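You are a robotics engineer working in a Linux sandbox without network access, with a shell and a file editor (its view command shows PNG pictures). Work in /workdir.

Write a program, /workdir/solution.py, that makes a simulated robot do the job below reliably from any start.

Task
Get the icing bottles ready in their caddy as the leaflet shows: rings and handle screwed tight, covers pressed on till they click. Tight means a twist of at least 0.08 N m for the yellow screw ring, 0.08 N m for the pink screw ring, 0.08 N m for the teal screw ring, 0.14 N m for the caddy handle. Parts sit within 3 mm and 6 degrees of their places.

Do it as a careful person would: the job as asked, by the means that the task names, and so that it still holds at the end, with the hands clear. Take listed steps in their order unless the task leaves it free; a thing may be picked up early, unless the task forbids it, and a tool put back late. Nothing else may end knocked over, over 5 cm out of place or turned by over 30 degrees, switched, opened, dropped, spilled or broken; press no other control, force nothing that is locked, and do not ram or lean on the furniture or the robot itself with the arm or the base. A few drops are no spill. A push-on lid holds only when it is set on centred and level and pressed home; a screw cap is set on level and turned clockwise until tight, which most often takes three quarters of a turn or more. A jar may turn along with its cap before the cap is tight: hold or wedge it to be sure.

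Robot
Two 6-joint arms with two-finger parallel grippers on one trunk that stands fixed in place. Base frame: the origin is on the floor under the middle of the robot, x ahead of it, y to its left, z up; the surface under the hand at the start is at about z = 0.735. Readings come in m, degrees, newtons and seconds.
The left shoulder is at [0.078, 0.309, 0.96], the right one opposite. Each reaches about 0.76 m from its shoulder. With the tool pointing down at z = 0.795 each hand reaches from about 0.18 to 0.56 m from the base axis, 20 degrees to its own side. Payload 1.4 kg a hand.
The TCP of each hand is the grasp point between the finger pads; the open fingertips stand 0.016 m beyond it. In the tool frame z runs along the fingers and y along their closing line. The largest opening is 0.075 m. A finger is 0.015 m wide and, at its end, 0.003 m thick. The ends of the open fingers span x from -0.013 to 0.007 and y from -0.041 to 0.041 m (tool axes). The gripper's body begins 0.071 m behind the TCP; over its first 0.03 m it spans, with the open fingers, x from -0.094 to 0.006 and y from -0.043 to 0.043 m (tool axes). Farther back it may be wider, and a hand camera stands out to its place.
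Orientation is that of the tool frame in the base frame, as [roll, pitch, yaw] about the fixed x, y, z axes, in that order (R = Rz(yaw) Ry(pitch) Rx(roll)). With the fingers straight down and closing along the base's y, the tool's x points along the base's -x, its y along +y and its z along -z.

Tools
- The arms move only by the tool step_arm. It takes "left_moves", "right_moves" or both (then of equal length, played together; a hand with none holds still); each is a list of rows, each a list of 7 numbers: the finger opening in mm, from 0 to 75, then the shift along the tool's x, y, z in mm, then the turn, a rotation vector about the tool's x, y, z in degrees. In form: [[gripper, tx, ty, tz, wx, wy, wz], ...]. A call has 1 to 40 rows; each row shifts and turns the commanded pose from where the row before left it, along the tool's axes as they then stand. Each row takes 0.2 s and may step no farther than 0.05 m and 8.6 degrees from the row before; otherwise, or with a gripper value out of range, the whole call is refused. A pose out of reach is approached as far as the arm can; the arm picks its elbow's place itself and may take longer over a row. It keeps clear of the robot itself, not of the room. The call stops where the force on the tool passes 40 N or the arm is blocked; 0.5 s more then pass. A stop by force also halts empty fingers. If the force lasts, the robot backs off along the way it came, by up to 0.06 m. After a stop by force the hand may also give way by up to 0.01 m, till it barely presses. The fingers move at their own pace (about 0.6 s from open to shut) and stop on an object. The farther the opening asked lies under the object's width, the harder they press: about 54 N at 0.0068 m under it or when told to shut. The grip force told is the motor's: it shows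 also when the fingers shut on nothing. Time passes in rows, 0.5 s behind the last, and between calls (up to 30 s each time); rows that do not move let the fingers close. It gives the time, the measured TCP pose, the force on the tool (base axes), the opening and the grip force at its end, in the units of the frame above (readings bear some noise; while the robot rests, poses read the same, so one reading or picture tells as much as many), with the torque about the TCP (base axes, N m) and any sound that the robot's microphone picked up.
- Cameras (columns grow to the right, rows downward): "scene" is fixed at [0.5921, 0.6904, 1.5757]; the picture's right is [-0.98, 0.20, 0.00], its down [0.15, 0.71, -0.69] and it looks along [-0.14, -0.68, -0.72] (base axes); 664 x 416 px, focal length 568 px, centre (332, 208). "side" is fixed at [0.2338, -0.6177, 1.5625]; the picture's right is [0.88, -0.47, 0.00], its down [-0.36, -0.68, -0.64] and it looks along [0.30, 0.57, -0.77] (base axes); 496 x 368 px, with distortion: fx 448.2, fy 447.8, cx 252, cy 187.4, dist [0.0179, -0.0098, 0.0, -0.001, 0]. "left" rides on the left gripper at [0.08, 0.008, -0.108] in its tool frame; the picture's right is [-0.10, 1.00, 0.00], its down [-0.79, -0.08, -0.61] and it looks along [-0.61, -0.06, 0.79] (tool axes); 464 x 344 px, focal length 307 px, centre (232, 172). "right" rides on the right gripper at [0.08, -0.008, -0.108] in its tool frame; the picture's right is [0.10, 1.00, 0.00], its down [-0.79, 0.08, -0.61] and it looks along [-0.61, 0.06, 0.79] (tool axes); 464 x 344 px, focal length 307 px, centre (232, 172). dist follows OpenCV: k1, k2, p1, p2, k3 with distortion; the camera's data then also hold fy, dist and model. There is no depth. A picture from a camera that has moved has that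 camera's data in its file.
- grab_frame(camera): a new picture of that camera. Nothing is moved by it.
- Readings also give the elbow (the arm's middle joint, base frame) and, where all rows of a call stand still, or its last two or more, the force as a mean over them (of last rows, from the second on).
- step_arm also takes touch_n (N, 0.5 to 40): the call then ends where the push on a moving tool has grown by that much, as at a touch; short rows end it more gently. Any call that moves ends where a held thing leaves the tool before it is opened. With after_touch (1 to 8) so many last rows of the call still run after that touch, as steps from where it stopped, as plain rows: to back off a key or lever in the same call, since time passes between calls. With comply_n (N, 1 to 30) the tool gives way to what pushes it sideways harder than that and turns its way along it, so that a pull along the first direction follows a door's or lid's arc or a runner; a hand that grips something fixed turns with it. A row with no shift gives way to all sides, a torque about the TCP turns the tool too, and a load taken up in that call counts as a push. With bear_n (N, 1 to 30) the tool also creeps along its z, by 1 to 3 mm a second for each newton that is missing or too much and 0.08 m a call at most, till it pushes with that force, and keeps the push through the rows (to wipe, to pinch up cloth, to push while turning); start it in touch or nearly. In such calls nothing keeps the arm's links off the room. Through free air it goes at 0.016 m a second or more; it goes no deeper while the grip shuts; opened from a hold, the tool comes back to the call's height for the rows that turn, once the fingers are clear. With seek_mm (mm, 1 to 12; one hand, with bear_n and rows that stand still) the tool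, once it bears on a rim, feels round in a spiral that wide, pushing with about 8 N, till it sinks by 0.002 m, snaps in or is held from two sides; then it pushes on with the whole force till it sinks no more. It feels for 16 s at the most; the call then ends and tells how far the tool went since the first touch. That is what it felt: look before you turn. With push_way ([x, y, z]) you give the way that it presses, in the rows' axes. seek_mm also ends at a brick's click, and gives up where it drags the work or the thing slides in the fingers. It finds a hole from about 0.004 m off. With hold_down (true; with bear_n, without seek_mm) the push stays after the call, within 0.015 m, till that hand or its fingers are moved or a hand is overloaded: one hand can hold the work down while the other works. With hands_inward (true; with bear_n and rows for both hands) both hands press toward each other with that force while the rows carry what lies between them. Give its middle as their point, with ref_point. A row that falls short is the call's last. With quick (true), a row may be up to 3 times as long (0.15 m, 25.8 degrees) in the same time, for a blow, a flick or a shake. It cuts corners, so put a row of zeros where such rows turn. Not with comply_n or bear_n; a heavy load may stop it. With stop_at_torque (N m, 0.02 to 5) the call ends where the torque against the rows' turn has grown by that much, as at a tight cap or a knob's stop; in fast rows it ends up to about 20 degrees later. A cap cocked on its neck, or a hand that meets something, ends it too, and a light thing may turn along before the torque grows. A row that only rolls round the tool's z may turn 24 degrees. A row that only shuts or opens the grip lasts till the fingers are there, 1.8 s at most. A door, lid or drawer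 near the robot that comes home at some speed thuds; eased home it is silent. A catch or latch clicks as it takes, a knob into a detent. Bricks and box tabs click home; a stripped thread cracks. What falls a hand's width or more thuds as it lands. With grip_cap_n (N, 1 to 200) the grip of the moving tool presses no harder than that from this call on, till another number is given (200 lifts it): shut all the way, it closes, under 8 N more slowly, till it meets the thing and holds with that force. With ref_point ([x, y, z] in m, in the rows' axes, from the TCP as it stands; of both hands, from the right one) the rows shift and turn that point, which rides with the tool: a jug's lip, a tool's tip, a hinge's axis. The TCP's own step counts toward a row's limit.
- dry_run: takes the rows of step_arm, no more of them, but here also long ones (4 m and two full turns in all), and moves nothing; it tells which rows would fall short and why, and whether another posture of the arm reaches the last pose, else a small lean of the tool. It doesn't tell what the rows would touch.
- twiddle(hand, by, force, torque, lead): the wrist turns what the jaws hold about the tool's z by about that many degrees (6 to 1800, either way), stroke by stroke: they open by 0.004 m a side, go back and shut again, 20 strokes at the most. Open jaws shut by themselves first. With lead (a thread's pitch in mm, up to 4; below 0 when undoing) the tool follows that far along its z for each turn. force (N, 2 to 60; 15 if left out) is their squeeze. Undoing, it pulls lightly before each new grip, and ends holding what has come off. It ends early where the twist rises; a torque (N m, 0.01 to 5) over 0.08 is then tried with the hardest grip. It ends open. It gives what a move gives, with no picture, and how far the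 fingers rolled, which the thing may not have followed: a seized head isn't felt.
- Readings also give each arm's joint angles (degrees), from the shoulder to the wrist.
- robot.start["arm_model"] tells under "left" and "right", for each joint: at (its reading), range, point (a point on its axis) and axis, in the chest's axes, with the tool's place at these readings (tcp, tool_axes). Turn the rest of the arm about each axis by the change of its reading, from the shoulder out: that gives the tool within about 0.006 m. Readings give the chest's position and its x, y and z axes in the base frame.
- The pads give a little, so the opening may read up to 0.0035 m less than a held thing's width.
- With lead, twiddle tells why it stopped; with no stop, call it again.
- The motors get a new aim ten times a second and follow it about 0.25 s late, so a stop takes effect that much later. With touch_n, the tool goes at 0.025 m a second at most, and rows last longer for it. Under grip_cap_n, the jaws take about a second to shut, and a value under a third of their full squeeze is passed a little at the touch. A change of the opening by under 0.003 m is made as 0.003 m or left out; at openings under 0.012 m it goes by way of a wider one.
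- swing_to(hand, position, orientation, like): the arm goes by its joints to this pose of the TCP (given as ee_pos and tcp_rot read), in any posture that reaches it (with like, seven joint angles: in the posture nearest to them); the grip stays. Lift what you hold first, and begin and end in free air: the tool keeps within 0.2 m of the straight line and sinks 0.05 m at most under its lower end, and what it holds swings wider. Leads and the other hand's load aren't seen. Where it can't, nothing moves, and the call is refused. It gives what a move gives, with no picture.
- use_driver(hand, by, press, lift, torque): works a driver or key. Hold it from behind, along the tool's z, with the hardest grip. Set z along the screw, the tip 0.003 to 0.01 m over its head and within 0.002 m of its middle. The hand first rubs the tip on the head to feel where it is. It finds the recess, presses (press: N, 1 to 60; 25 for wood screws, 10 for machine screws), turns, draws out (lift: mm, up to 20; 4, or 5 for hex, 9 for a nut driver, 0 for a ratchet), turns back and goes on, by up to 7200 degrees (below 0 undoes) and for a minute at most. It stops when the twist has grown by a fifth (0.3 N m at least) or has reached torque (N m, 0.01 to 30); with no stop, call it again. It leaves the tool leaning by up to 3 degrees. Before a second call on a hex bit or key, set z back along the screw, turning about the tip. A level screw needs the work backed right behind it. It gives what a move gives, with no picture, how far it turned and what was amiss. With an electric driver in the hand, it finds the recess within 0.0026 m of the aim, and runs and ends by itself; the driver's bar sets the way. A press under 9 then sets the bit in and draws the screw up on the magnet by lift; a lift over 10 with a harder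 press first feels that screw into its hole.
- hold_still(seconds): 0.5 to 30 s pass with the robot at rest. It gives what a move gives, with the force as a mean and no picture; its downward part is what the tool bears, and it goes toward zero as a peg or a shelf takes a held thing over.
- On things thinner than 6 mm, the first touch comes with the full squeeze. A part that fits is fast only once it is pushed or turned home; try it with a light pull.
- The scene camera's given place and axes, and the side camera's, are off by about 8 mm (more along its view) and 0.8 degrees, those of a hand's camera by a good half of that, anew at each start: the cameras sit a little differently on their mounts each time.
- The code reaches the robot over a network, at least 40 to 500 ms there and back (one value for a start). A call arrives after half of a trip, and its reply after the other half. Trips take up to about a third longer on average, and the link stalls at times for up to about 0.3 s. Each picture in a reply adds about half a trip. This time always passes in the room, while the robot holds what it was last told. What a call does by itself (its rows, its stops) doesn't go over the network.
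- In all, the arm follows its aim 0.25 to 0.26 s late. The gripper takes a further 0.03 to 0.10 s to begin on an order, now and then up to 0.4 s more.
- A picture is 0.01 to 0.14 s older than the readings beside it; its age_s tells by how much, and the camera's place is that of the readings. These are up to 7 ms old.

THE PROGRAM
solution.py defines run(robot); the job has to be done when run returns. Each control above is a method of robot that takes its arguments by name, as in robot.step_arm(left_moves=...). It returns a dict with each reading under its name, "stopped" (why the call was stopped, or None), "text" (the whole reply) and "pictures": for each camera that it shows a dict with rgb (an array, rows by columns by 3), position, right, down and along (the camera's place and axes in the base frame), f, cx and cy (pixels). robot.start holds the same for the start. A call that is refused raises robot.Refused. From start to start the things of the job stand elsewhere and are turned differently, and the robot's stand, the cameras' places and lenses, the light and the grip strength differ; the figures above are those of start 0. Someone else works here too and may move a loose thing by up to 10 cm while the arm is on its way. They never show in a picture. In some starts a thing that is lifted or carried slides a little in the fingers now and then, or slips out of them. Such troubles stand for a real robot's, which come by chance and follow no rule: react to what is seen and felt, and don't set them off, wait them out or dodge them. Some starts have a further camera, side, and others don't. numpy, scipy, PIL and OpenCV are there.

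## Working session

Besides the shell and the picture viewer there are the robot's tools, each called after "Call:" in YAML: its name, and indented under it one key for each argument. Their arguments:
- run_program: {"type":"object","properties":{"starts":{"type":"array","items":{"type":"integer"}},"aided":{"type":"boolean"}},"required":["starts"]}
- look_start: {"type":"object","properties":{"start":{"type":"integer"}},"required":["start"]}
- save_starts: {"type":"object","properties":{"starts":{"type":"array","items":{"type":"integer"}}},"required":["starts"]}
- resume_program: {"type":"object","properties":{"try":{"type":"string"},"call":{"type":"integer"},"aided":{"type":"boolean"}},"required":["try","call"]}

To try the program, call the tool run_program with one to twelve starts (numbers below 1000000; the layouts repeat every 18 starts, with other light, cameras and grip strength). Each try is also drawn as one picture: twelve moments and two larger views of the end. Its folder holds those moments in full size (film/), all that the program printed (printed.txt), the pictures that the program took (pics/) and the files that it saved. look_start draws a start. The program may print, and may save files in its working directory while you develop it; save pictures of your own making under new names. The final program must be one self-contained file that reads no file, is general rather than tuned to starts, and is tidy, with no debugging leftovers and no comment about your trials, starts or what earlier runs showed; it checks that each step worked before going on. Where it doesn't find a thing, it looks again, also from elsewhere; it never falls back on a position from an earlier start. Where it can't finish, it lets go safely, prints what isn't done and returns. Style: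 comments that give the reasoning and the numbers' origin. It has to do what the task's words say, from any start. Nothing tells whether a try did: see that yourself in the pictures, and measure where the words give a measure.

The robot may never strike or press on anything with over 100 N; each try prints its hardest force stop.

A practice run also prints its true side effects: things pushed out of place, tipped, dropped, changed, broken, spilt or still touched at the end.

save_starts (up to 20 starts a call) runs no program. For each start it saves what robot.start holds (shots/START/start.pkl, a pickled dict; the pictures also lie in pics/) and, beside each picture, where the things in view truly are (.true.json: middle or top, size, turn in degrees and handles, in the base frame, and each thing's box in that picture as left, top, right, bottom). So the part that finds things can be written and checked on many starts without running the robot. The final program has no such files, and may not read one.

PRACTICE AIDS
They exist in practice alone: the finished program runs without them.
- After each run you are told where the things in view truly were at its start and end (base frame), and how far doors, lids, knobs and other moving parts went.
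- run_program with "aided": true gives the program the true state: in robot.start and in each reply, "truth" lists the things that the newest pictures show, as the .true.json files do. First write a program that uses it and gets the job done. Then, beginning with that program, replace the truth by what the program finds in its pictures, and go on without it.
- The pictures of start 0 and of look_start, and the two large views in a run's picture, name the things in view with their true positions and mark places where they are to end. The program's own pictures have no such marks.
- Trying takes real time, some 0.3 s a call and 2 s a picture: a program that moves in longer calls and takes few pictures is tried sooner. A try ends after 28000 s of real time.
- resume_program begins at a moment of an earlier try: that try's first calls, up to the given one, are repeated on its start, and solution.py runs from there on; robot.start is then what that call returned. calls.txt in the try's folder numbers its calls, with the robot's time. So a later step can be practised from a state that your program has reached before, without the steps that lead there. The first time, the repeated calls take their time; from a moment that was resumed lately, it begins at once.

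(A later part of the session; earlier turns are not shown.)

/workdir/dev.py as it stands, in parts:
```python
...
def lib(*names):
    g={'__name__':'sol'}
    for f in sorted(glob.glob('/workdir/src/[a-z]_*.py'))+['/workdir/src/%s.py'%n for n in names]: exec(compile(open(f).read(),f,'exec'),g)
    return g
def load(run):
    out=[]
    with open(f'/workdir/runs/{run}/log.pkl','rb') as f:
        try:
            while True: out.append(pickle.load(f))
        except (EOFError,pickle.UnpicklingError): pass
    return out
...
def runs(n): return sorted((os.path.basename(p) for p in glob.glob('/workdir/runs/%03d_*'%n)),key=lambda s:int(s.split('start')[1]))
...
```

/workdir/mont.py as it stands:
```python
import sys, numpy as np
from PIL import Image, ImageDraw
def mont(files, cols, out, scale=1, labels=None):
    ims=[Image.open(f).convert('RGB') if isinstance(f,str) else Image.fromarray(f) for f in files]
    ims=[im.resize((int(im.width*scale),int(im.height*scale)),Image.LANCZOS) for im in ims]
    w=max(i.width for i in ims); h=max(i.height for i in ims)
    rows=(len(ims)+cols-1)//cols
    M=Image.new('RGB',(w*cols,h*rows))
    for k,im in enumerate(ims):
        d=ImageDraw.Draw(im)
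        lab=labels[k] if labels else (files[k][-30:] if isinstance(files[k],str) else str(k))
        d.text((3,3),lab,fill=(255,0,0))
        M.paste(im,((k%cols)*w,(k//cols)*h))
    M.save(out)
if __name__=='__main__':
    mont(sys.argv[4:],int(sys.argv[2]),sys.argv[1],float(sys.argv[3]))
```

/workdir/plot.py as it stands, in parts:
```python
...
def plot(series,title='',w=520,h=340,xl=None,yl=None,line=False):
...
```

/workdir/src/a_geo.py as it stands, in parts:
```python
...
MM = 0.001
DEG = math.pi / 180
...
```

Call:
run_program:
  starts: [0,5]
  aided: true

```text
start 0: the program ran to its end; ended at 209 s after 100 calls; force stops 0; side effects: none; picture: runs/009_start0/film.png
truly, at the start (base frame, m): bottle caddy middle [0.49, 0.035, 0.756], turned -90.0 degrees; yellow icing bottle middle [0.538, 0.289, 0.786], turned -37.0 degrees; piping nozzle middle [0.662, -0.21, 0.752], turned 56.0 degrees; pink icing bottle middle [0.642, 0.082, 0.786], turned 37.0 degrees; piping nozzle middle [0.633, 0.207, 0.752], turned 69.0 degrees; teal icing bottle middle [0.454, 0.198, 0.786], turned 18.0 degrees; piping nozzle middle [0.712, -0.297, 0.752], turned 48.0 degrees; nozzle brush middle [0.391, 0.295, 0.796], turned -90.0 degrees; yellow screw ring middle [0.597, -0.165, 0.743], turned -16.0 degrees; nozzle cover middle [0.351, -0.11, 0.746], turned 19.0 degrees; pink screw ring middle [0.394, -0.316, 0.743], turned -30.0 degrees; nozzle cover middle [0.421, -0.244, 0.746], turned 32.0 degrees; teal screw ring middle [0.433, -0.163, 0.743], turned -159.0 degrees; nozzle cover middle [0.485, -0.286, 0.746], turned 154.0 degrees; caddy handle middle [0.307, 0.151, 0.746], turned -128.0 degrees; white guide ring middle [0.385, -0.42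, 0.743], turned -90.0 degrees
truly, at the end (base frame, m): bottle caddy middle [0.49, 0.035, 0.756], turned -90.0 degrees; yellow icing bottle middle [0.538, 0.289, 0.786], turned -37.0 degrees; piping nozzle middle [0.662, -0.21, 0.752], turned 56.0 degrees; pink icing bottle middle [0.642, 0.082, 0.786], turned 37.0 degrees; piping nozzle middle [0.633, 0.207, 0.752], turned 69.0 degrees; teal icing bottle middle [0.454, 0.198, 0.786], turned 18.0 degrees; piping nozzle middle [0.712, -0.297, 0.752], turned 48.0 degrees; nozzle brush middle [0.391, 0.295, 0.796], turned -90.0 degrees; yellow screw ring middle [0.597, -0.165, 0.743], turned -16.0 degrees; nozzle cover middle [0.351, -0.11, 0.746], turned 19.0 degrees; pink screw ring middle [0.394, -0.316, 0.743], turned -30.0 degrees; nozzle cover middle [0.421, -0.244, 0.746], turned 32.0 degrees; teal screw ring middle [0.433, -0.163, 0.743], turned -159.0 degrees; nozzle cover middle [0.485, -0.286, 0.746], turned 154.0 degrees; caddy handle middle [0.307, 0.151, 0.746], turned -128.0 degrees
Traceback (most recent call last):
  File "solution.py", line 722, in run
    try: main(Spy(robot))
         ~~~~^^^^^^^^^^^^
  File "solution.py", line 717, in main
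    a.take_in(a.send([mid-e*BAND[j]*0.5,mid+e*A,mid-e*BAND[j]*0.5,mid]))
              ~~~~~~^^^^^^^^^^^^^^^^^^^^^^^^^^^^^^^^^^^^^^^^^^^^^^^^^^^
  File "solution.py", line 544, in send
    rows, here = [], fk(self.hand, self.command)
                     ~~^^^^^^^^^^^^^^^^^^^^^^^^^
  File "solution.py", line 106, in fk
    return links(hand, q)[-1]
           ~~~~~^^^^^^^^^
  File "solution.py", line 94, in links
    frames = [shift(*BASE[hand]) @ turn(Z, s * q[..., 0])]
                                               ~^^^^^^^^
TypeError: 'NoneType' object is not subscriptable

start 5: the program ran to its end; ended at 389 s after 205 calls; force stops 0; side effects: none; picture: runs/009_start5/film.png
truly, at the start (base frame, m): bottle caddy middle [0.522, 0.12, 0.756], turned -84.0 degrees; yellow icing bottle middle [0.654, 0.314, 0.786], turned -9.0 degrees; piping nozzle middle [0.636, -0.086, 0.752], turned 26.0 degrees; pink icing bottle middle [0.336, 0.26, 0.786], turned 33.0 degrees; piping nozzle middle [0.311, 0.13, 0.752], turned 30.0 degrees; teal icing bottle middle [0.514, 0.27, 0.786], turned -67.0 degrees; piping nozzle middle [0.564, -0.202, 0.752], turned -117.0 degrees; nozzle brush middle [0.391, 0.345, 0.796], turned -90.0 degrees; yellow screw ring middle [0.662, -0.144, 0.743], turned -33.0 degrees; nozzle cover middle [0.339, -0.036, 0.746], turned -154.0 degrees; pink screw ring middle [0.317, -0.166, 0.743], turned 16.0 degrees; nozzle cover middle [0.475, -0.219, 0.746], turned -30.0 degrees; teal screw ring middle [0.514, -0.146, 0.743], turned -83.0 degrees; nozzle cover middle [0.491, -0.064, 0.746], turned 122.0 degrees; caddy handle middle [0.661, 0.128, 0.747], turned -92.0 degrees; white guide ring middle [0.385, -0.37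, 0.743], turned -90.0 degrees
truly, at the end (base frame, m): bottle caddy middle [0.522, 0.12, 0.756], turned -84.0 degrees; yellow icing bottle middle [0.654, 0.314, 0.786], turned -9.0 degrees; piping nozzle middle [0.636, -0.086, 0.752], turned 26.0 degrees; pink icing bottle middle [0.336, 0.26, 0.786], turned 33.0 degrees; piping nozzle middle [0.311, 0.13, 0.752], turned 30.0 degrees; teal icing bottle middle [0.514, 0.27, 0.786], turned -67.0 degrees; piping nozzle middle [0.564, -0.202, 0.752], turned -117.0 degrees; nozzle brush middle [0.391, 0.345, 0.796], turned -90.0 degrees; yellow screw ring middle [0.662, -0.144, 0.743], turned -33.0 degrees; nozzle cover middle [0.339, -0.036, 0.746], turned -154.0 degrees; pink screw ring middle [0.317, -0.166, 0.743], turned 16.0 degrees; nozzle cover middle [0.475, -0.219, 0.746], turned -30.0 degrees; teal screw ring middle [0.514, -0.146, 0.743], turned -83.0 degrees; nozzle cover middle [0.491, -0.064, 0.746], turned 122.0 degrees; caddy handle middle [0.661, 0.128, 0.747], turned -92.0 degrees; black spacer middle [0.5, -0.35, 0.743], turned -90.0 degrees
```

```bash
cd /workdir && cat > a4.py <<'EOF'
from dev import *
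from plot import plot
G=lib(); globals().update(G); np.set_printoptions(precision=2)
ims=[];h='right'
for run in runs(int(sys.argv[1])):
    L=load(run); R={}
    for n,tag,d in L:
        if n=='note' and tag=='land': R.setdefault(d[:2],[]).append(np.r_[d[2][:4]/DEG,d[3]/MM])
    for k,v in R.items(): print(k,np.std(v[1:],0),'step',np.sqrt(np.mean(np.diff(v,axis=0)**2,0))[4:])
    P=np.array([d for n,tag,d in L if n=='note' and tag=='pulse'])
    for j in range(4): ims.append(plot([(P[m,2]/DEG,P[m,3]/DEG) for s in(1,-1) for m in [(P[:,0]==j)&(P[:,1]==s)]],'joint %d move vs pulse'%j,w=420,h=300,line=True))
mont(ims,4,'tmp/a.png',labels=['']*9)
EOF
python3 a4.py 9
```

```text
('1row', 0) [0.05 0.03 0.19 0.16 0.52 0.25 0.88] step [0.64 0.33 1.34]
('1row', 1) [0.02 0.05 0.3  0.12 0.85 0.44 1.74] step [1.2  0.56 2.51]
('2row', 0) [0.12 0.05 0.18 0.2  0.49 0.96 1.13] step [0.84 0.9  2.34]
('2row', 1) [0.04 0.03 0.23 0.1  0.61 0.36 1.47] step [0.83 0.57 2.14]
('4row', 0) [0.07 0.05 0.13 0.13 0.38 0.39 0.46] step [0.67 0.65 0.73]
('4row', 1) [0.03 0.05 0.11 0.08 0.16 0.21 0.5 ] step [0.22 0.52 0.95]
('8row', 0) [0.05 0.14 0.36 0.27 0.33 0.44 2.49] step [0.45 0.53 2.53]
('8row', 1) [0.04 0.02 0.16 0.11 0.22 0.31 0.77] step [0.28 0.27 0.84]
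('ease', 0) [0.04 0.03 0.15 0.18 0.17 0.36 0.8 ] step [0.45 0.57 0.99]
('ease', 1) [0.03 0.05 0.09 0.09 0.31 0.27 0.65] step [0.39 0.29 0.93]Traceback (most recent call last):
  File "/workdir/a4.py", line 11, in <module>
    for j in range(4): ims.append(plot([(P[m,2]/DEG,P[m,3]/DEG) for s in(1,-1) for m in [(P[:,0]==j)&(P[:,1]==s)]],'joint %d move vs pulse'%j,w=420,h=300,line=True))
                                  ~~~~^^^^^^^^^^^^^^^^^^^^^^^^^^^^^^^^^^^^^^^^^^^^^^^^^^^^^^^^^^^^^^^^^^^^^^^^^^^^^^^^^^^^^^^^^^^^^^^^^^^^^^^^^^^^^^^^^^^^^^^^^^^^^^
  File "/workdir/plot.py", line 4, in plot
    im=np.full((h,w,3),255,np.uint8); P=np.vstack([np.column_stack(s) for s in series if len(s[0])]).astype(float)
                                        ~~~~~~~~~^^^^^^^^^^^^^^^^^^^^^^^^^^^^^^^^^^^^^^^^^^^^^^^^^^^
    return _nx.concatenate(arrs, 0, dtype=dtype, casting=casting)
           ~~~~~~~~~~~~~~~^^^^^^^^^^^^^^^^^^^^^^^^^^^^^^^^^^^^^^^
ValueError: need at least one array to concatenate
```

View /workdir/tmp/a.png

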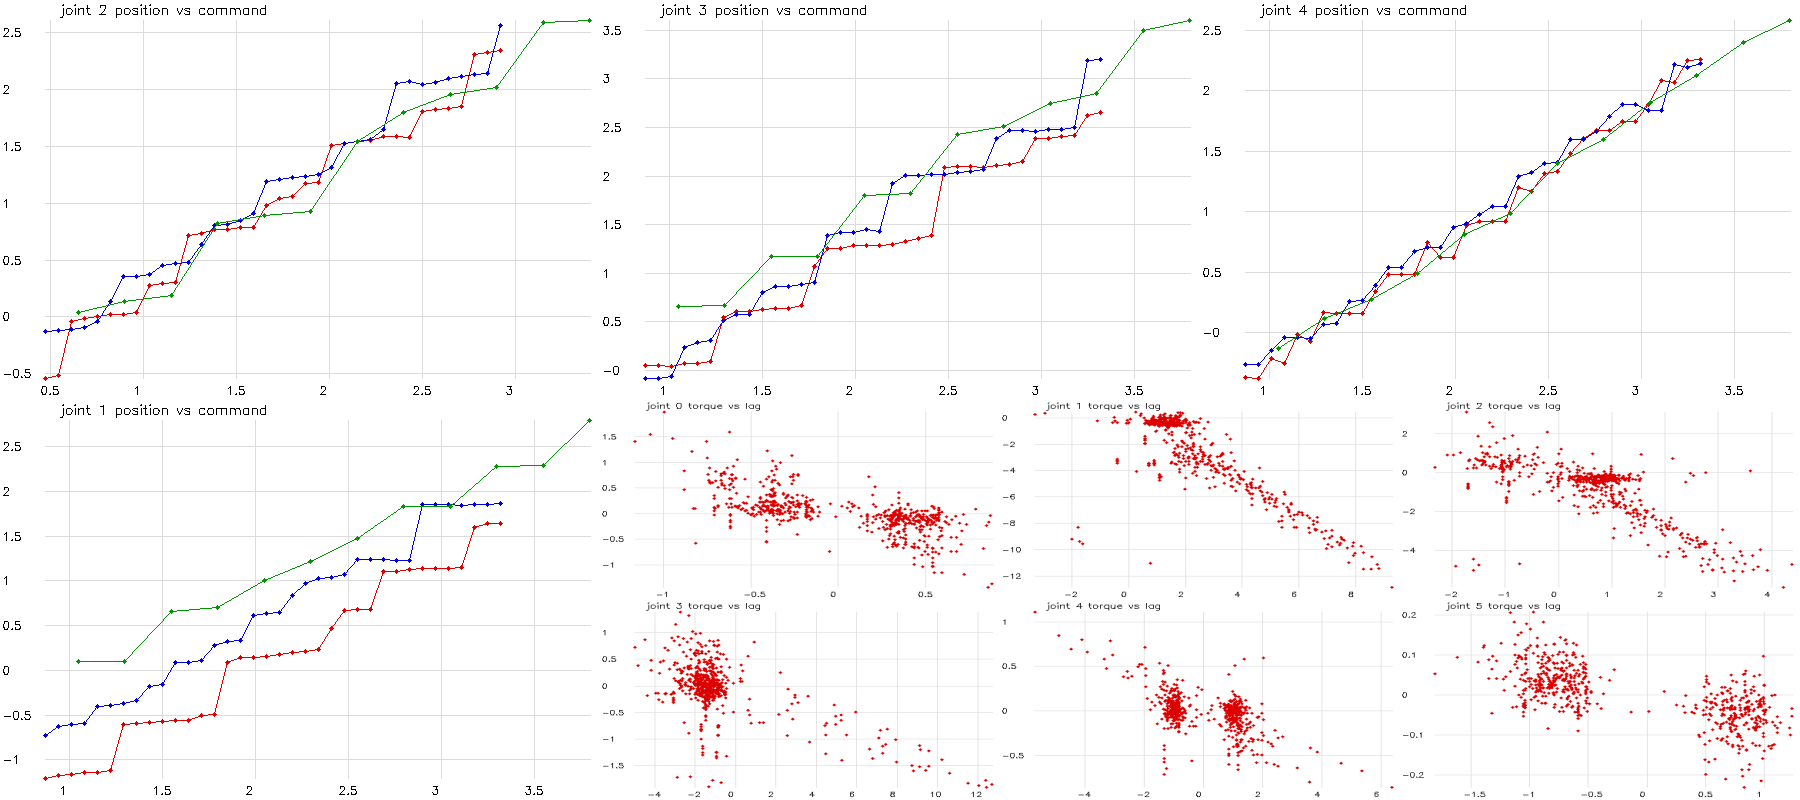

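```bash
cd /workdir && sed -i 's/    for j in range(4): ims.append/    for j in range(4 if len(P)>100 else 0): ims.append/' a4.py && python3 a4.py 9 | tail -10; python3 - <<'EOF'
from dev import *
L=load('009_start0')
for l in L[-8:]:
    if l[0]=='step_arm': print(np.array(l[1]['right_moves']),l[2]['stopped'],[x for x in l[2]['text'].split('\n') if not x.startswith(('left','chest','right_el','right_w','right_g'))])
    else: print(l)
EOF
```

```text
('1row', 0) [0.04 0.14 0.33 0.11 0.94 0.47 0.86] step [1.53 0.69 1.65]
('1row', 1) [0.12 0.14 0.27 0.21 0.67 1.   1.45] step [1.14 1.22 3.35]
('2row', 0) [0.04 0.09 0.25 0.24 0.27 0.21 1.12] step [0.56 0.56 1.49]
('2row', 1) [0.05 0.11 0.26 0.16 0.52 0.5  0.8 ] step [0.74 0.87 1.29]
('4row', 0) [0.04 0.11 0.33 0.22 0.6  0.2  1.48] step [0.66 0.3  2.2 ]
('4row', 1) [0.06 0.15 0.35 0.21 0.73 0.56 1.75] step [1.04 0.94 2.7 ]
('8row', 0) [0.11 0.11 0.26 0.26 0.67 0.81 1.12] step [0.75 0.9  1.86]
('8row', 1) [0.03 0.13 0.19 0.14 0.47 0.26 0.56] step [0.53 0.43 1.32]
('ease', 0) [0.03 0.29 0.2  0.2  0.43 0.19 1.86] step [0.45 0.3  3.15]
('ease', 1) [0.07 0.06 0.14 0.15 0.24 0.5  0.61] step [0.49 0.76 1.16]
[[ 75.    -16.151  -0.119  -9.505   0.398  -2.173  -0.487]
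 [ 75.      3.464 -13.26   -2.1     1.331   0.245   0.647]
 [ 75.     -3.322  13.343   1.776  -1.331  -0.245  -0.647]
 [ 75.      0.454  -1.773  -0.261   0.177   0.033   0.086]] None ['time_s: 205.9', 'right_ee_pos: [0.5321, -0.0614, 1.2223]', 'right_tcp_rot: [-157.1, 63.8, -119.2]', 'right_contact_force: [-0.6, -1.3, -1.8]', 'right_joint angles: [25.0, 25.6, 0.0, 38.3, 50.4, 80.4, -15.1]', "right joints allow a turn about the tool's z of: [130.0, -100.0]"]
('note', 'pulse', (0, -1, np.float64(0.022689280275926295), np.float64(-0.0015250968504226968)))
[[ 75.    -20.644  -2.085 -15.273   0.688  -2.839  -0.611]
 [ 75.     11.669   0.753  13.705  -0.465   1.713   0.301]
 [ 75.    -11.257  -0.58  -14.053   0.465  -1.713  -0.301]
 [ 75.      4.813   0.293   5.754  -0.194   0.714   0.126]] None ['time_s: 207.3', 'right_ee_pos: [0.531, -0.0619, 1.241]', 'right_tcp_rot: [-154.1, 65.5, -116.5]', 'right_contact_force: [-0.1, 0.5, 2.5]', 'right_joint angles: [25.0, 27.4, 0.0, 32.0, 52.8, 80.4, -15.2]', "right joints allow a turn about the tool's z of: [130.0, -100.0]"]
('note', 'pulse', (1, 1, np.float64(0.01832595714594046), np.float64(-0.030006602897052693)))
[[ 75.    -21.037  -3.111 -14.677   0.753  -2.739  -0.476]
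 [ 75.     12.734   0.867  14.711  -0.495   1.827   0.321]
 [ 75.    -12.263  -0.668 -15.116   0.495  -1.827  -0.321]
 [ 75.      4.919   0.315   5.796  -0.193   0.714   0.125]] None ['time_s: 208.7', 'right_ee_pos: [0.534, -0.0587, 1.2407]', 'right_tcp_rot: [-154.8, 65.1, -116.9]', 'right_contact_force: [0.3, 0.4, -1.6]', 'right_joint angles: [25.2, 31.6, 0.0, 24.1, 57.0, 80.4, -15.2]', "right joints allow a turn about the tool's z of: [130.0, -100.0]"]
('note', 'pulse', (1, 1, np.float64(0.020420352248333655), np.float64(0.003852725066742468)))
[[ 75.     -6.342   0.289  -1.758  -0.144  -0.281  -0.145]
 [ 75.     13.558   0.896  15.771  -0.528   1.94    0.343]
 [ 75.    -13.02   -0.669 -16.228   0.528  -1.94   -0.343]
 [ 75.      4.923   0.303   5.852  -0.194   0.713   0.126]] None ['time_s: 209.5', 'right_ee_pos: [0.5276, -0.061, 1.2686]', 'right_tcp_rot: [-148.3, 68.1, -110.9]', 'right_contact_force: [-0.2, -1.6, -0.7]', 'right_joint angles: [25.3, 32.6, 0.0, 17.5, 58.7, 80.4, -15.2]', "right hand out of reach, approached as far as the arm can: row 1 (row 1: the arm can't take that pose from this posture; short by 0.004 m and 0.0 degrees)", "right joints allow a turn about the tool's z of: [0.0, -10.0]"]
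('note', 'pulse', (1, 1, np.float64(0.022514747350726852), np.float64(-0.04749559924293404)))
```

View /workdir/tmp/a.png

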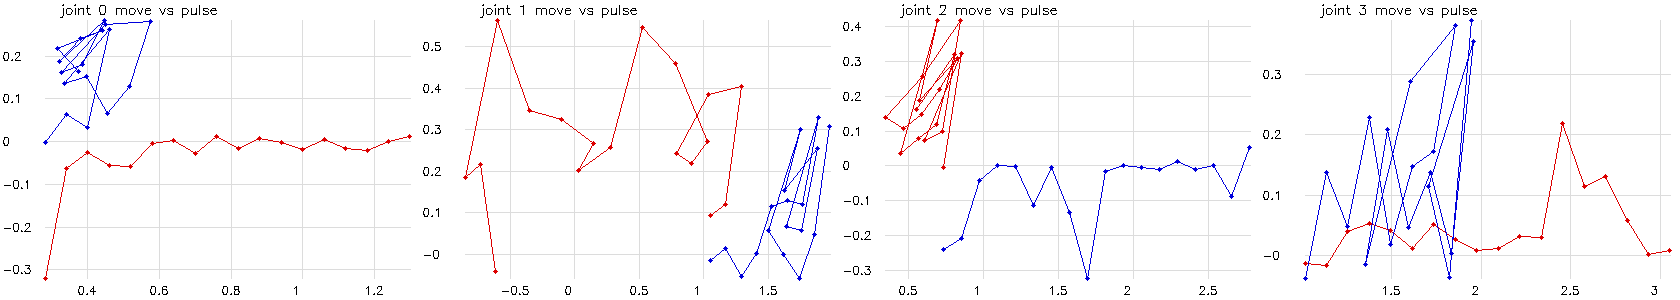

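```bash
cd /workdir; ls; ls src old runs; cat mk.sh; wc -l src/*.py
```

```text
__pycache__
a1.py
a2.py
a3.py
a4.py
a5.py
dev.py
fake.py
mk.sh
mont.py
old
pics
plot.py
runs
shots
solution.py
src
start0
t1.py
tmp
truths.py
zoom.py
old:
c1.py
c2.py
dev.py
f1.py
f2.py
g1.py
g10.py
g11.py
g2.py
g3.py
g4.py
g5.py
g5base.py
g6.py
g7.py
g8.py
g9.py
h1.py
h2.py
k1.py
kin0.py
s1.py
s2.py
src
t_kin.py
v1.py
x1.py
x2.py

runs:
002_start4
003_start0
004_start1
004_start12
004_start3
005_start1
005_start12
005_start3
005_start7
006_start0
006_start11
006_start12
006_start14
006_start15
006_start16
006_start17
006_start2
006_start4
006_start5
006_start6
006_start9
007_start0
007_start5
008_start0
009_start0
009_start5

src:
a_geo.py
b_vis.py
c_arm.py
d_room.py
exp3.py
exp4.py
spy.py
#!/bin/sh
# mk.sh [dev files...]: builds solution.py
cd /workdir; cat src/[a-z]_*.py > solution.py; for f in "$@"; do cat src/$f.py >> solution.py; done; python3 -m py_compile solution.py && wc -l solution.py
  141 src/a_geo.py
  265 src/b_vis.py
  202 src/c_arm.py
   74 src/d_room.py
   85 src/exp3.py
   23 src/exp4.py
   18 src/spy.py
  808 total
```

```bash
cd /workdir; cat src/a_geo.py src/c_arm.py
```

```text
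import math

import cv2
import numpy as np
from scipy.spatial import ConvexHull
from scipy.spatial.transform import Rotation

MM = 0.001
DEG = math.pi / 180
TABLE_Z = 0.735
UP = np.array([0.0, 0.0, 1.0])
X, Y, Z = 0, 1, 2


# ---------------------------------------------------------------- poses (4x4, also in stacks)

def unit(v):
    return np.asarray(v, float) / np.linalg.norm(v, axis=-1, keepdims=True)


def norm(v):
    return np.linalg.norm(v, axis=-1)


def wrap(angle, period=2 * math.pi):
    return (angle + period / 2) % period - period / 2


def shift(x=0, y=0, z=0):
    T = np.zeros(np.broadcast(x, y, z).shape + (4, 4)) + np.eye(4)
    T[..., X, 3], T[..., Y, 3], T[..., Z, 3] = x, y, z
    return T


def turn(axis, angle):
    T = np.zeros(np.shape(angle) + (4, 4)) + np.eye(4)
    i, j = (axis + 1) % 3, (axis + 2) % 3
    T[..., i, i] = T[..., j, j] = np.cos(angle)
    T[..., j, i] = np.sin(angle)
    T[..., i, j] = -T[..., j, i]
    return T


def nudge(step):
    """The pose for a shift and a rotation vector."""
    T = shift(*step[:3])
    T[:3, :3] = cv2.Rodrigues(np.asarray(step[3:], float))[0]
    return T


def step_of(T):
    """The shift and the rotation vector of a pose."""
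    return np.concatenate([T[..., :3, 3], Rotation.from_matrix(T[..., :3, :3]).as_rotvec()], -1)


def inv(T):
    return np.linalg.inv(T)


def apply(T, points):
    origin = T[..., :3, 3] if np.ndim(points) == 1 else T[..., None, :3, 3]
    return np.asarray(points) @ T[..., :3, :3].swapaxes(-1, -2) + origin


def grid(*axes):
    """Every combination of the given values, as one flat array per axis."""
    return [a.ravel() for a in np.meshgrid(*axes, indexing="ij")]


def bearing(v):
    return np.arctan2(v[..., Y], v[..., X])


TOOL_DOWN = turn(Y, math.pi)


def leaning(heading, lean):
    """The tool with its closing line level and its fingers leaning from straight down toward heading."""
    return turn(Z, heading) @ turn(Y, -np.asarray(lean)) @ TOOL_DOWN


# ---------------------------------------------------------------- the arms' kinematics

BASE = {"left": np.array([0.06, 0.3, 0.96]), "right": np.array([0.06, -0.3, 0.96])}
SIDE = {"left": -1.0, "right": 1.0}
UPPER, FORE, FORE_BEND = 0.264, math.hypot(0.245, 0.06), math.atan2(0.06, 0.245)
LOW = np.radians([-148, -88, 2, -88, 2, -118])
HIGH = np.radians([173, 118, 175, 88, 178, 118])


def links(hand, q):
    """The frames after each joint, and last the tool's."""
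    s = SIDE[hand]
    frames = [shift(*BASE[hand]) @ turn(Z, s * q[..., 0])]
    for link in (shift(0.02) @ turn(Y, q[..., 1]),
                 shift(0, 0, UPPER) @ turn(Y, q[..., 2] - math.pi / 2),
                 shift(0.245, 0, 0.06) @ turn(Y, q[..., 3] - math.pi / 2),
                 shift(0, 0, -0.074) @ turn(X, -s * (q[..., 4] - math.pi / 2)),
                 turn(Z, -s * q[..., 5]),
                 shift(-0.044, 0, -0.1663) @ TOOL_DOWN):
        frames.append(frames[-1] @ link)
    return frames


def fk(hand, q):
    return links(hand, q)[-1]


def ik(hand, T):
    """Joint angles for a tool pose, elbow up; NaN where it is out of reach."""
    w = apply(T, (-0.044, 0, -0.1663)) - BASE[hand]
    azimuth = bearing(w)
    M = turn(Z, -azimuth) @ T @ TOOL_DOWN
    pitch = np.arctan2(M[..., 0, 2], M[..., 2, 2])
    swing = -np.arcsin(np.clip(M[..., 1, 2], -1, 1))
    roll = np.arctan2(M[..., 1, 0], M[..., 1, 1])
    out, up = norm(w[..., :2]) - 0.02 + 0.074 * np.sin(pitch), w[..., Z] + 0.074 * np.cos(pitch)
    c = (out ** 2 + up ** 2 - UPPER ** 2 - FORE ** 2) / (2 * UPPER * FORE)
    bend = np.arccos(np.where(np.abs(c) <= 1, c, np.nan))
    shoulder = np.arctan2(out, up) - np.arctan2(FORE * np.sin(bend), UPPER + FORE * np.cos(bend))
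    elbow, s = bend + FORE_BEND, SIDE[hand]
    return np.stack([s * azimuth, shoulder, elbow, math.pi + pitch - shoulder - elbow, math.pi / 2 - s * swing, -s * roll], -1)


def joint_room(q):
    """How far the nearest joint is from its limit, or the elbow from straight (rad); below 0 if out of reach."""
    room = np.minimum(np.minimum(q - LOW, HIGH - q).min(-1), (q[..., 2] - FORE_BEND - 8 * DEG) / 2)
    return np.nan_to_num(room, nan=-1.0)


def joint_twists(hand, q):
    """Motion of the tool per radian of each joint: rows 0-2 the shift at the origin, rows 3-5 the turn."""
    frames, s = links(hand, q), SIDE[hand]
    axes = np.array([k * f[:3, i] for f, i, k in zip(frames, (Z, Y, Y, Y, X, Z), (s, 1, 1, 1, -s, -s))])
    return np.vstack([np.cross([f[:3, 3] for f in frames[:6]], axes).T, axes.T])


def joint_torques(hand, q, point, force, torque=(0, 0, 0)):
    return joint_twists(hand, q).T @ np.r_[force, np.cross(point, force) + torque]


# ---------------------------------------------------------------- the hand

FULL_OPENING = 75 * MM
# A finger's outline as (x, thickness, z) in the tool's axes, mm, measured in the hand cameras' pictures.
FINGER_EDGE = [(-56.2, 2.7, -40), (-39.4, 1.55, -22), (-18, 0.1, 1.9), (-4.85, 0, 15.9), (6, 0, 16), (6, 2.8, 16),
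               (6.1, 7.55, -11), (6.3, 23.25, -49)]
FINGER_TIP = [(x, t, z) for xs, thick, z in (((-5, 6), 2.8, 16), ((-29.5, 6), 7.6, -11)) for x in xs for t in (0, thick)]
FINGER_ROOT = FINGER_TIP[4:] + [(6.3, 23.5, -49), (-66, 2, -49)] + [(x, t, -72) for x in (-94, 6.3) for t in (0, 23.5)]
PALM = Piece([(x, y, z) for x in (-94, 7) for y in (-48, 48) for z in (-61, -100)], None)


def hand_shape(opening):
    shape = [PALM]
    for s in (1, -1):
        edge, tip, root = ((np.array(points) + (0, opening / MM / 2, 0)) * (1, s, 1)
                           for points in (FINGER_EDGE[::s], FINGER_TIP, FINGER_ROOT))
        shape += [Piece(edge, "dark", line=True), Piece(tip, None), Piece(root, None)]
    return shape


def camera_mount(hand):
    along = unit([-0.6093, 0.0595 * SIDE[hand], 0.7907])
    right = unit(np.cross(along, UP))
    T = shift(0.08, -0.008 * SIDE[hand], -0.108)
    T[:3, :3] = np.column_stack([right, np.cross(along, right), along])
    return T


# For keeping clear of things the hand is a set of balls (x, y, z, radius). A finger is filled row by row:
# (z, x of its back edge, thickness). The palm, wrist and camera are drawn a few mm larger than they are.
FINGER_BALLS = MM * np.array([
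    (x, thick / 2, z, thick / 2)
    for z, back, thick in ((14.6, -5, 2.8), (9, -11.5, 4), (2, -18, 5.2), (-5, -24, 6.4), (-12, -30, 8), (-22, -39, 12),
                           (-35, -51, 17.5), (-49, -68, 23))
    for x in np.linspace(6 - thick / 2, back + thick / 2, math.ceil((6 - back - thick) / max(8.2, 1.2 * thick)) + 1)])
BODY_BALLS = MM * np.array(
    [(x, y, -81, 23) for x in (-74, -44, -14) for y in (-28, 0, 28)]
    + [(x, y, z, 12) for x in (-84, -4) for y in (-38, 38) for z in (-71, -90)]
    + [(-44, 0, z, 36) for z in (-120, -155, -190)]
    + [(x, 0, -120, 14) for x in (10, 35, 60)] + [(87, y, -117, 14) for y in (-7, 7)])


def finger_balls(opening):
    return np.vstack([(FINGER_BALLS + (0, opening / 2, 0, 0)) * (1, s, 1, 1) for s in (1, -1)])


def carried(T, balls):
    points = apply(T, balls[:, :3])
    return np.concatenate([points, np.broadcast_to(balls[:, 3:], points.shape[:-1] + (1,))], -1)


def arm_balls(hand, q):
    """Balls that cover the arm from the elbow to the palm."""
    frames = links(hand, q)
    forearm = np.array([(x, 0, 0.06, 0.045) for x in (0.02, 0.08, 0.135, 0.19, 0.245)])
    wrist = np.array([(0, 0, -0.04, 0.04), (0, 0, -0.074, 0.04)])
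    return np.concatenate([carried(frames[2], forearm), carried(frames[3], wrist), carried(frames[6], BODY_BALLS)], -2)


# ---------------------------------------------------------------- moving one arm

# Friction lets each joint rest anywhere within a band about its command; a moving joint trails at the band's edge.
BAND = np.radians([0.4, 1.5, 1.05, 1.45, 1.3, 1.0])
BAND_MIDDLE = np.radians([0, -0.35, 0, -0.3, 0, 0])
# Behind the motor, whose angle is read, each link has some play and sags under its weight (rad per N m).
PLAY = np.radians([0.16, 0.07, 0.01, 0.09, 0.15, 0.15])
SAG = np.radians([0, 0.07, 0.15, 0.45, 0, 0])
LINK_WEIGHTS = ((1, 13.7, (0, 0, 0.13)), (2, 9.8, (0.12, 0, 0.05)), (3, 4.4, (0, 0, -0.05)), (4, 3.9, (0, 0, -0.01)),
                (5, 5.9, (-0.005, 0, -0.08)))
STIFFNESS = np.array([80.0, 80, 80, 10, 10, 10])
ROW_SHIFT, ROW_TURN = 45 * MM, 8.2 * DEG


def sag(hand, q):
    frames, twists = links(hand, q), joint_twists(hand, q)
    torque = np.zeros(6)
    for k, weight, centre in LINK_WEIGHTS:
        torque[:k + 1] += (twists.T @ np.r_[-UP, np.cross(apply(frames[k], centre), -UP)])[:k + 1] * weight
    return SAG * torque


def paced(hand, path, speed=1.0):
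    """One posture a row along a path, starting gently and ending slowly so that no joint coasts past its aim."""
    steps = step_of(inv(fk(hand, path[:-1])) @ fk(hand, path[1:]))
    rows = np.max([norm(steps[:, :3]) / ROW_SHIFT, norm(steps[:, 3:]) / ROW_TURN, np.abs(np.diff(path, axis=0)).max(1) / (10 * DEG)], 0)
    run = np.r_[0, np.cumsum(rows + 1e-9)]
    for n in range(1, 400):
        k = np.arange(n)
        strides = np.minimum(0.9 * speed, np.minimum(0.3 * 2.0 ** np.minimum(k, 9), 0.08 * 2.3 ** np.minimum(k[::-1], 9)))
        if strides.sum() >= run[-1]:
            break
    at = np.cumsum(strides) / strides.sum() * run[-1]
    return np.column_stack([np.interp(at, run, joint) for joint in path.T])


class Arm:
    """One arm, steered by its joints. q is always the true posture as well as it is known, not the reading."""

    def __init__(self, robot, hand):
        self.robot, self.hand = robot, hand
        self.errors = JointErrors(hand)
        self.mount = camera_mount(hand)
        self.gain = np.ones(3)
        self.lag = np.array([BAND_MIDDLE - BAND, BAND_MIDDLE + BAND])
        self.way, self.play = np.zeros(6), np.zeros(6)
        self.opening = FULL_OPENING
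        self.fix = np.eye(4)
        self.load = None
        self.take_in(robot.start)
        self.command = self.read

    def take_in(self, reply, turning_points=None):
        """Note a reply's readings. turning_points: the reading and the play where each joint last reversed."""
        self.reply, self.width = reply, reply[self.hand + "_width"]
        T = shift(*reply[self.hand + "_ee_pos"])
        T[:3, :3] = Rotation.from_euler("xyz", reply[self.hand + "_tcp_rot"], degrees=True).as_matrix()
        self.read = ik(self.hand, T)
        if turning_points is not None:
            self.play = np.clip(turning_points[1] - (self.read - turning_points[0]), -PLAY, PLAY)
        self.posture = Posture(self.errors, self.read + self.play + sag(self.hand, self.read))
        self.tool = Frame(self.fix, self.posture, hand_shape(self.width), mm=1.0, deg=0.15)
        if self.load:
            self.load.parent = self.tool

    @property
    def q(self):
        return self.posture.q + self.errors.value

    @property
    def T(self):
        return self.tool.T

    def joints_for(self, T):
        return ik(self.hand, T @ inv(self.tool.local))

    def send(self, commands, **options):
        """Turn commanded postures into step_arm rows."""
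        rows, here = [], fk(self.hand, self.command)
        for goal in fk(self.hand, np.array(commands)):
            step = step_of(inv(here) @ goal)
            for left in range(max(1, math.ceil(max(norm(step[:3]) / 0.049, norm(step[3:]) / (8.5 * DEG)))), 0, -1):
                step = step_of(inv(here) @ goal) / left
                rows.append([self.opening / MM] + (step[:3] / MM).tolist() + (step[3:] / DEG).tolist())
                here = here @ nudge(step)
        self.command = commands[-1]
        for first in range(0, len(rows), 40):
            reply = self.robot.step_arm(**{self.hand + "_moves": rows[first:first + 40]}, **options)
            if reply["stopped"] or "out of reach" in reply["text"]:
                self.command = None
                break
        return reply

    def drive(self, postures, push=None, learn=False, rest=2, **options):
        """Go through true postures, one a row, each joint commanded ahead by its lag. push: joint torques to bear."""
        self.fix = self.tool.local
        yielding = np.zeros(6) if push is None else push / STIFFNESS
        q, read, play, way = self.q, self.read, self.play, self.way
        turning_points, asked, commands = np.array([read, play]), np.zeros(6, bool), []
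        for goal in postures:
            # Reversing a joint costs more error than a twentieth of a degree gains.
            asked = (goal - q) * np.where(way == 0, np.sign(goal - q), way) > 0
            asked |= np.abs(goal - q) > 0.05 * DEG
            new_way = np.where(asked, np.sign(goal - q), way)
            turning_points = np.where(new_way != way, [read, play], turning_points)
            way, q, play = new_way, np.where(asked, goal, q), np.where(asked, -PLAY * new_way, play)
            read = q - self.errors.value - sag(self.hand, q) - play
            lag = np.where(way > 0, self.lag[1], np.where(way < 0, self.lag[0], BAND_MIDDLE))
            commands.append(np.clip(read + lag + yielding, LOW + DEG, HIGH - DEG))
        self.way = way
        reply = self.send(commands + commands[-1:] * rest, **options)
        self.take_in(reply, turning_points)
        if self.command is None:
            self.command = self.read + lag
        elif learn:
            short = np.where(asked, np.clip(read - self.read, -0.6 * DEG, 0.6 * DEG), 0)
            self.lag += short * np.where(np.array([way < 0, way > 0]), 1, 0)
        return reply

    def swing(self, q):
        """Go to a posture in free air by an absolute command, after which the commanded pose is known exactly."""
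        T = fk(self.hand, q)
        orientation = Rotation.from_matrix(T[:3, :3]).as_euler("xyz", degrees=True)
        reply = self.robot.swing_to(hand=self.hand, position=T[:3, 3].tolist(), orientation=orientation.tolist(),
                                    like=np.degrees(np.insert(q, 2, 0)).tolist())
        self.command, self.way = q, np.sign(q - self.read)
        self.take_in(reply, (self.read, self.play))

    def line(self, T):
        """The postures on the straight way to a tool pose."""
        step = step_of(inv(self.T) @ T)
        n = math.ceil(max(norm(step[:3]) / (10 * MM), norm(step[3:]) / (3 * DEG), 1))
        return self.joints_for(np.array([self.T @ nudge(step * k / n) for k in range(n + 1)]))

    def set_fingers(self, opening, **options):
        self.fix, self.opening = self.tool.local, opening
        self.take_in(self.send([self.command] * 3, **options), (self.read, self.play))

    def snap(self):
        data = self.robot.grab_frame(camera=self.hand)["pictures"][self.hand]
        return Picture(data, Frame(self.mount, self.tool), [self.tool], self.gain)
```

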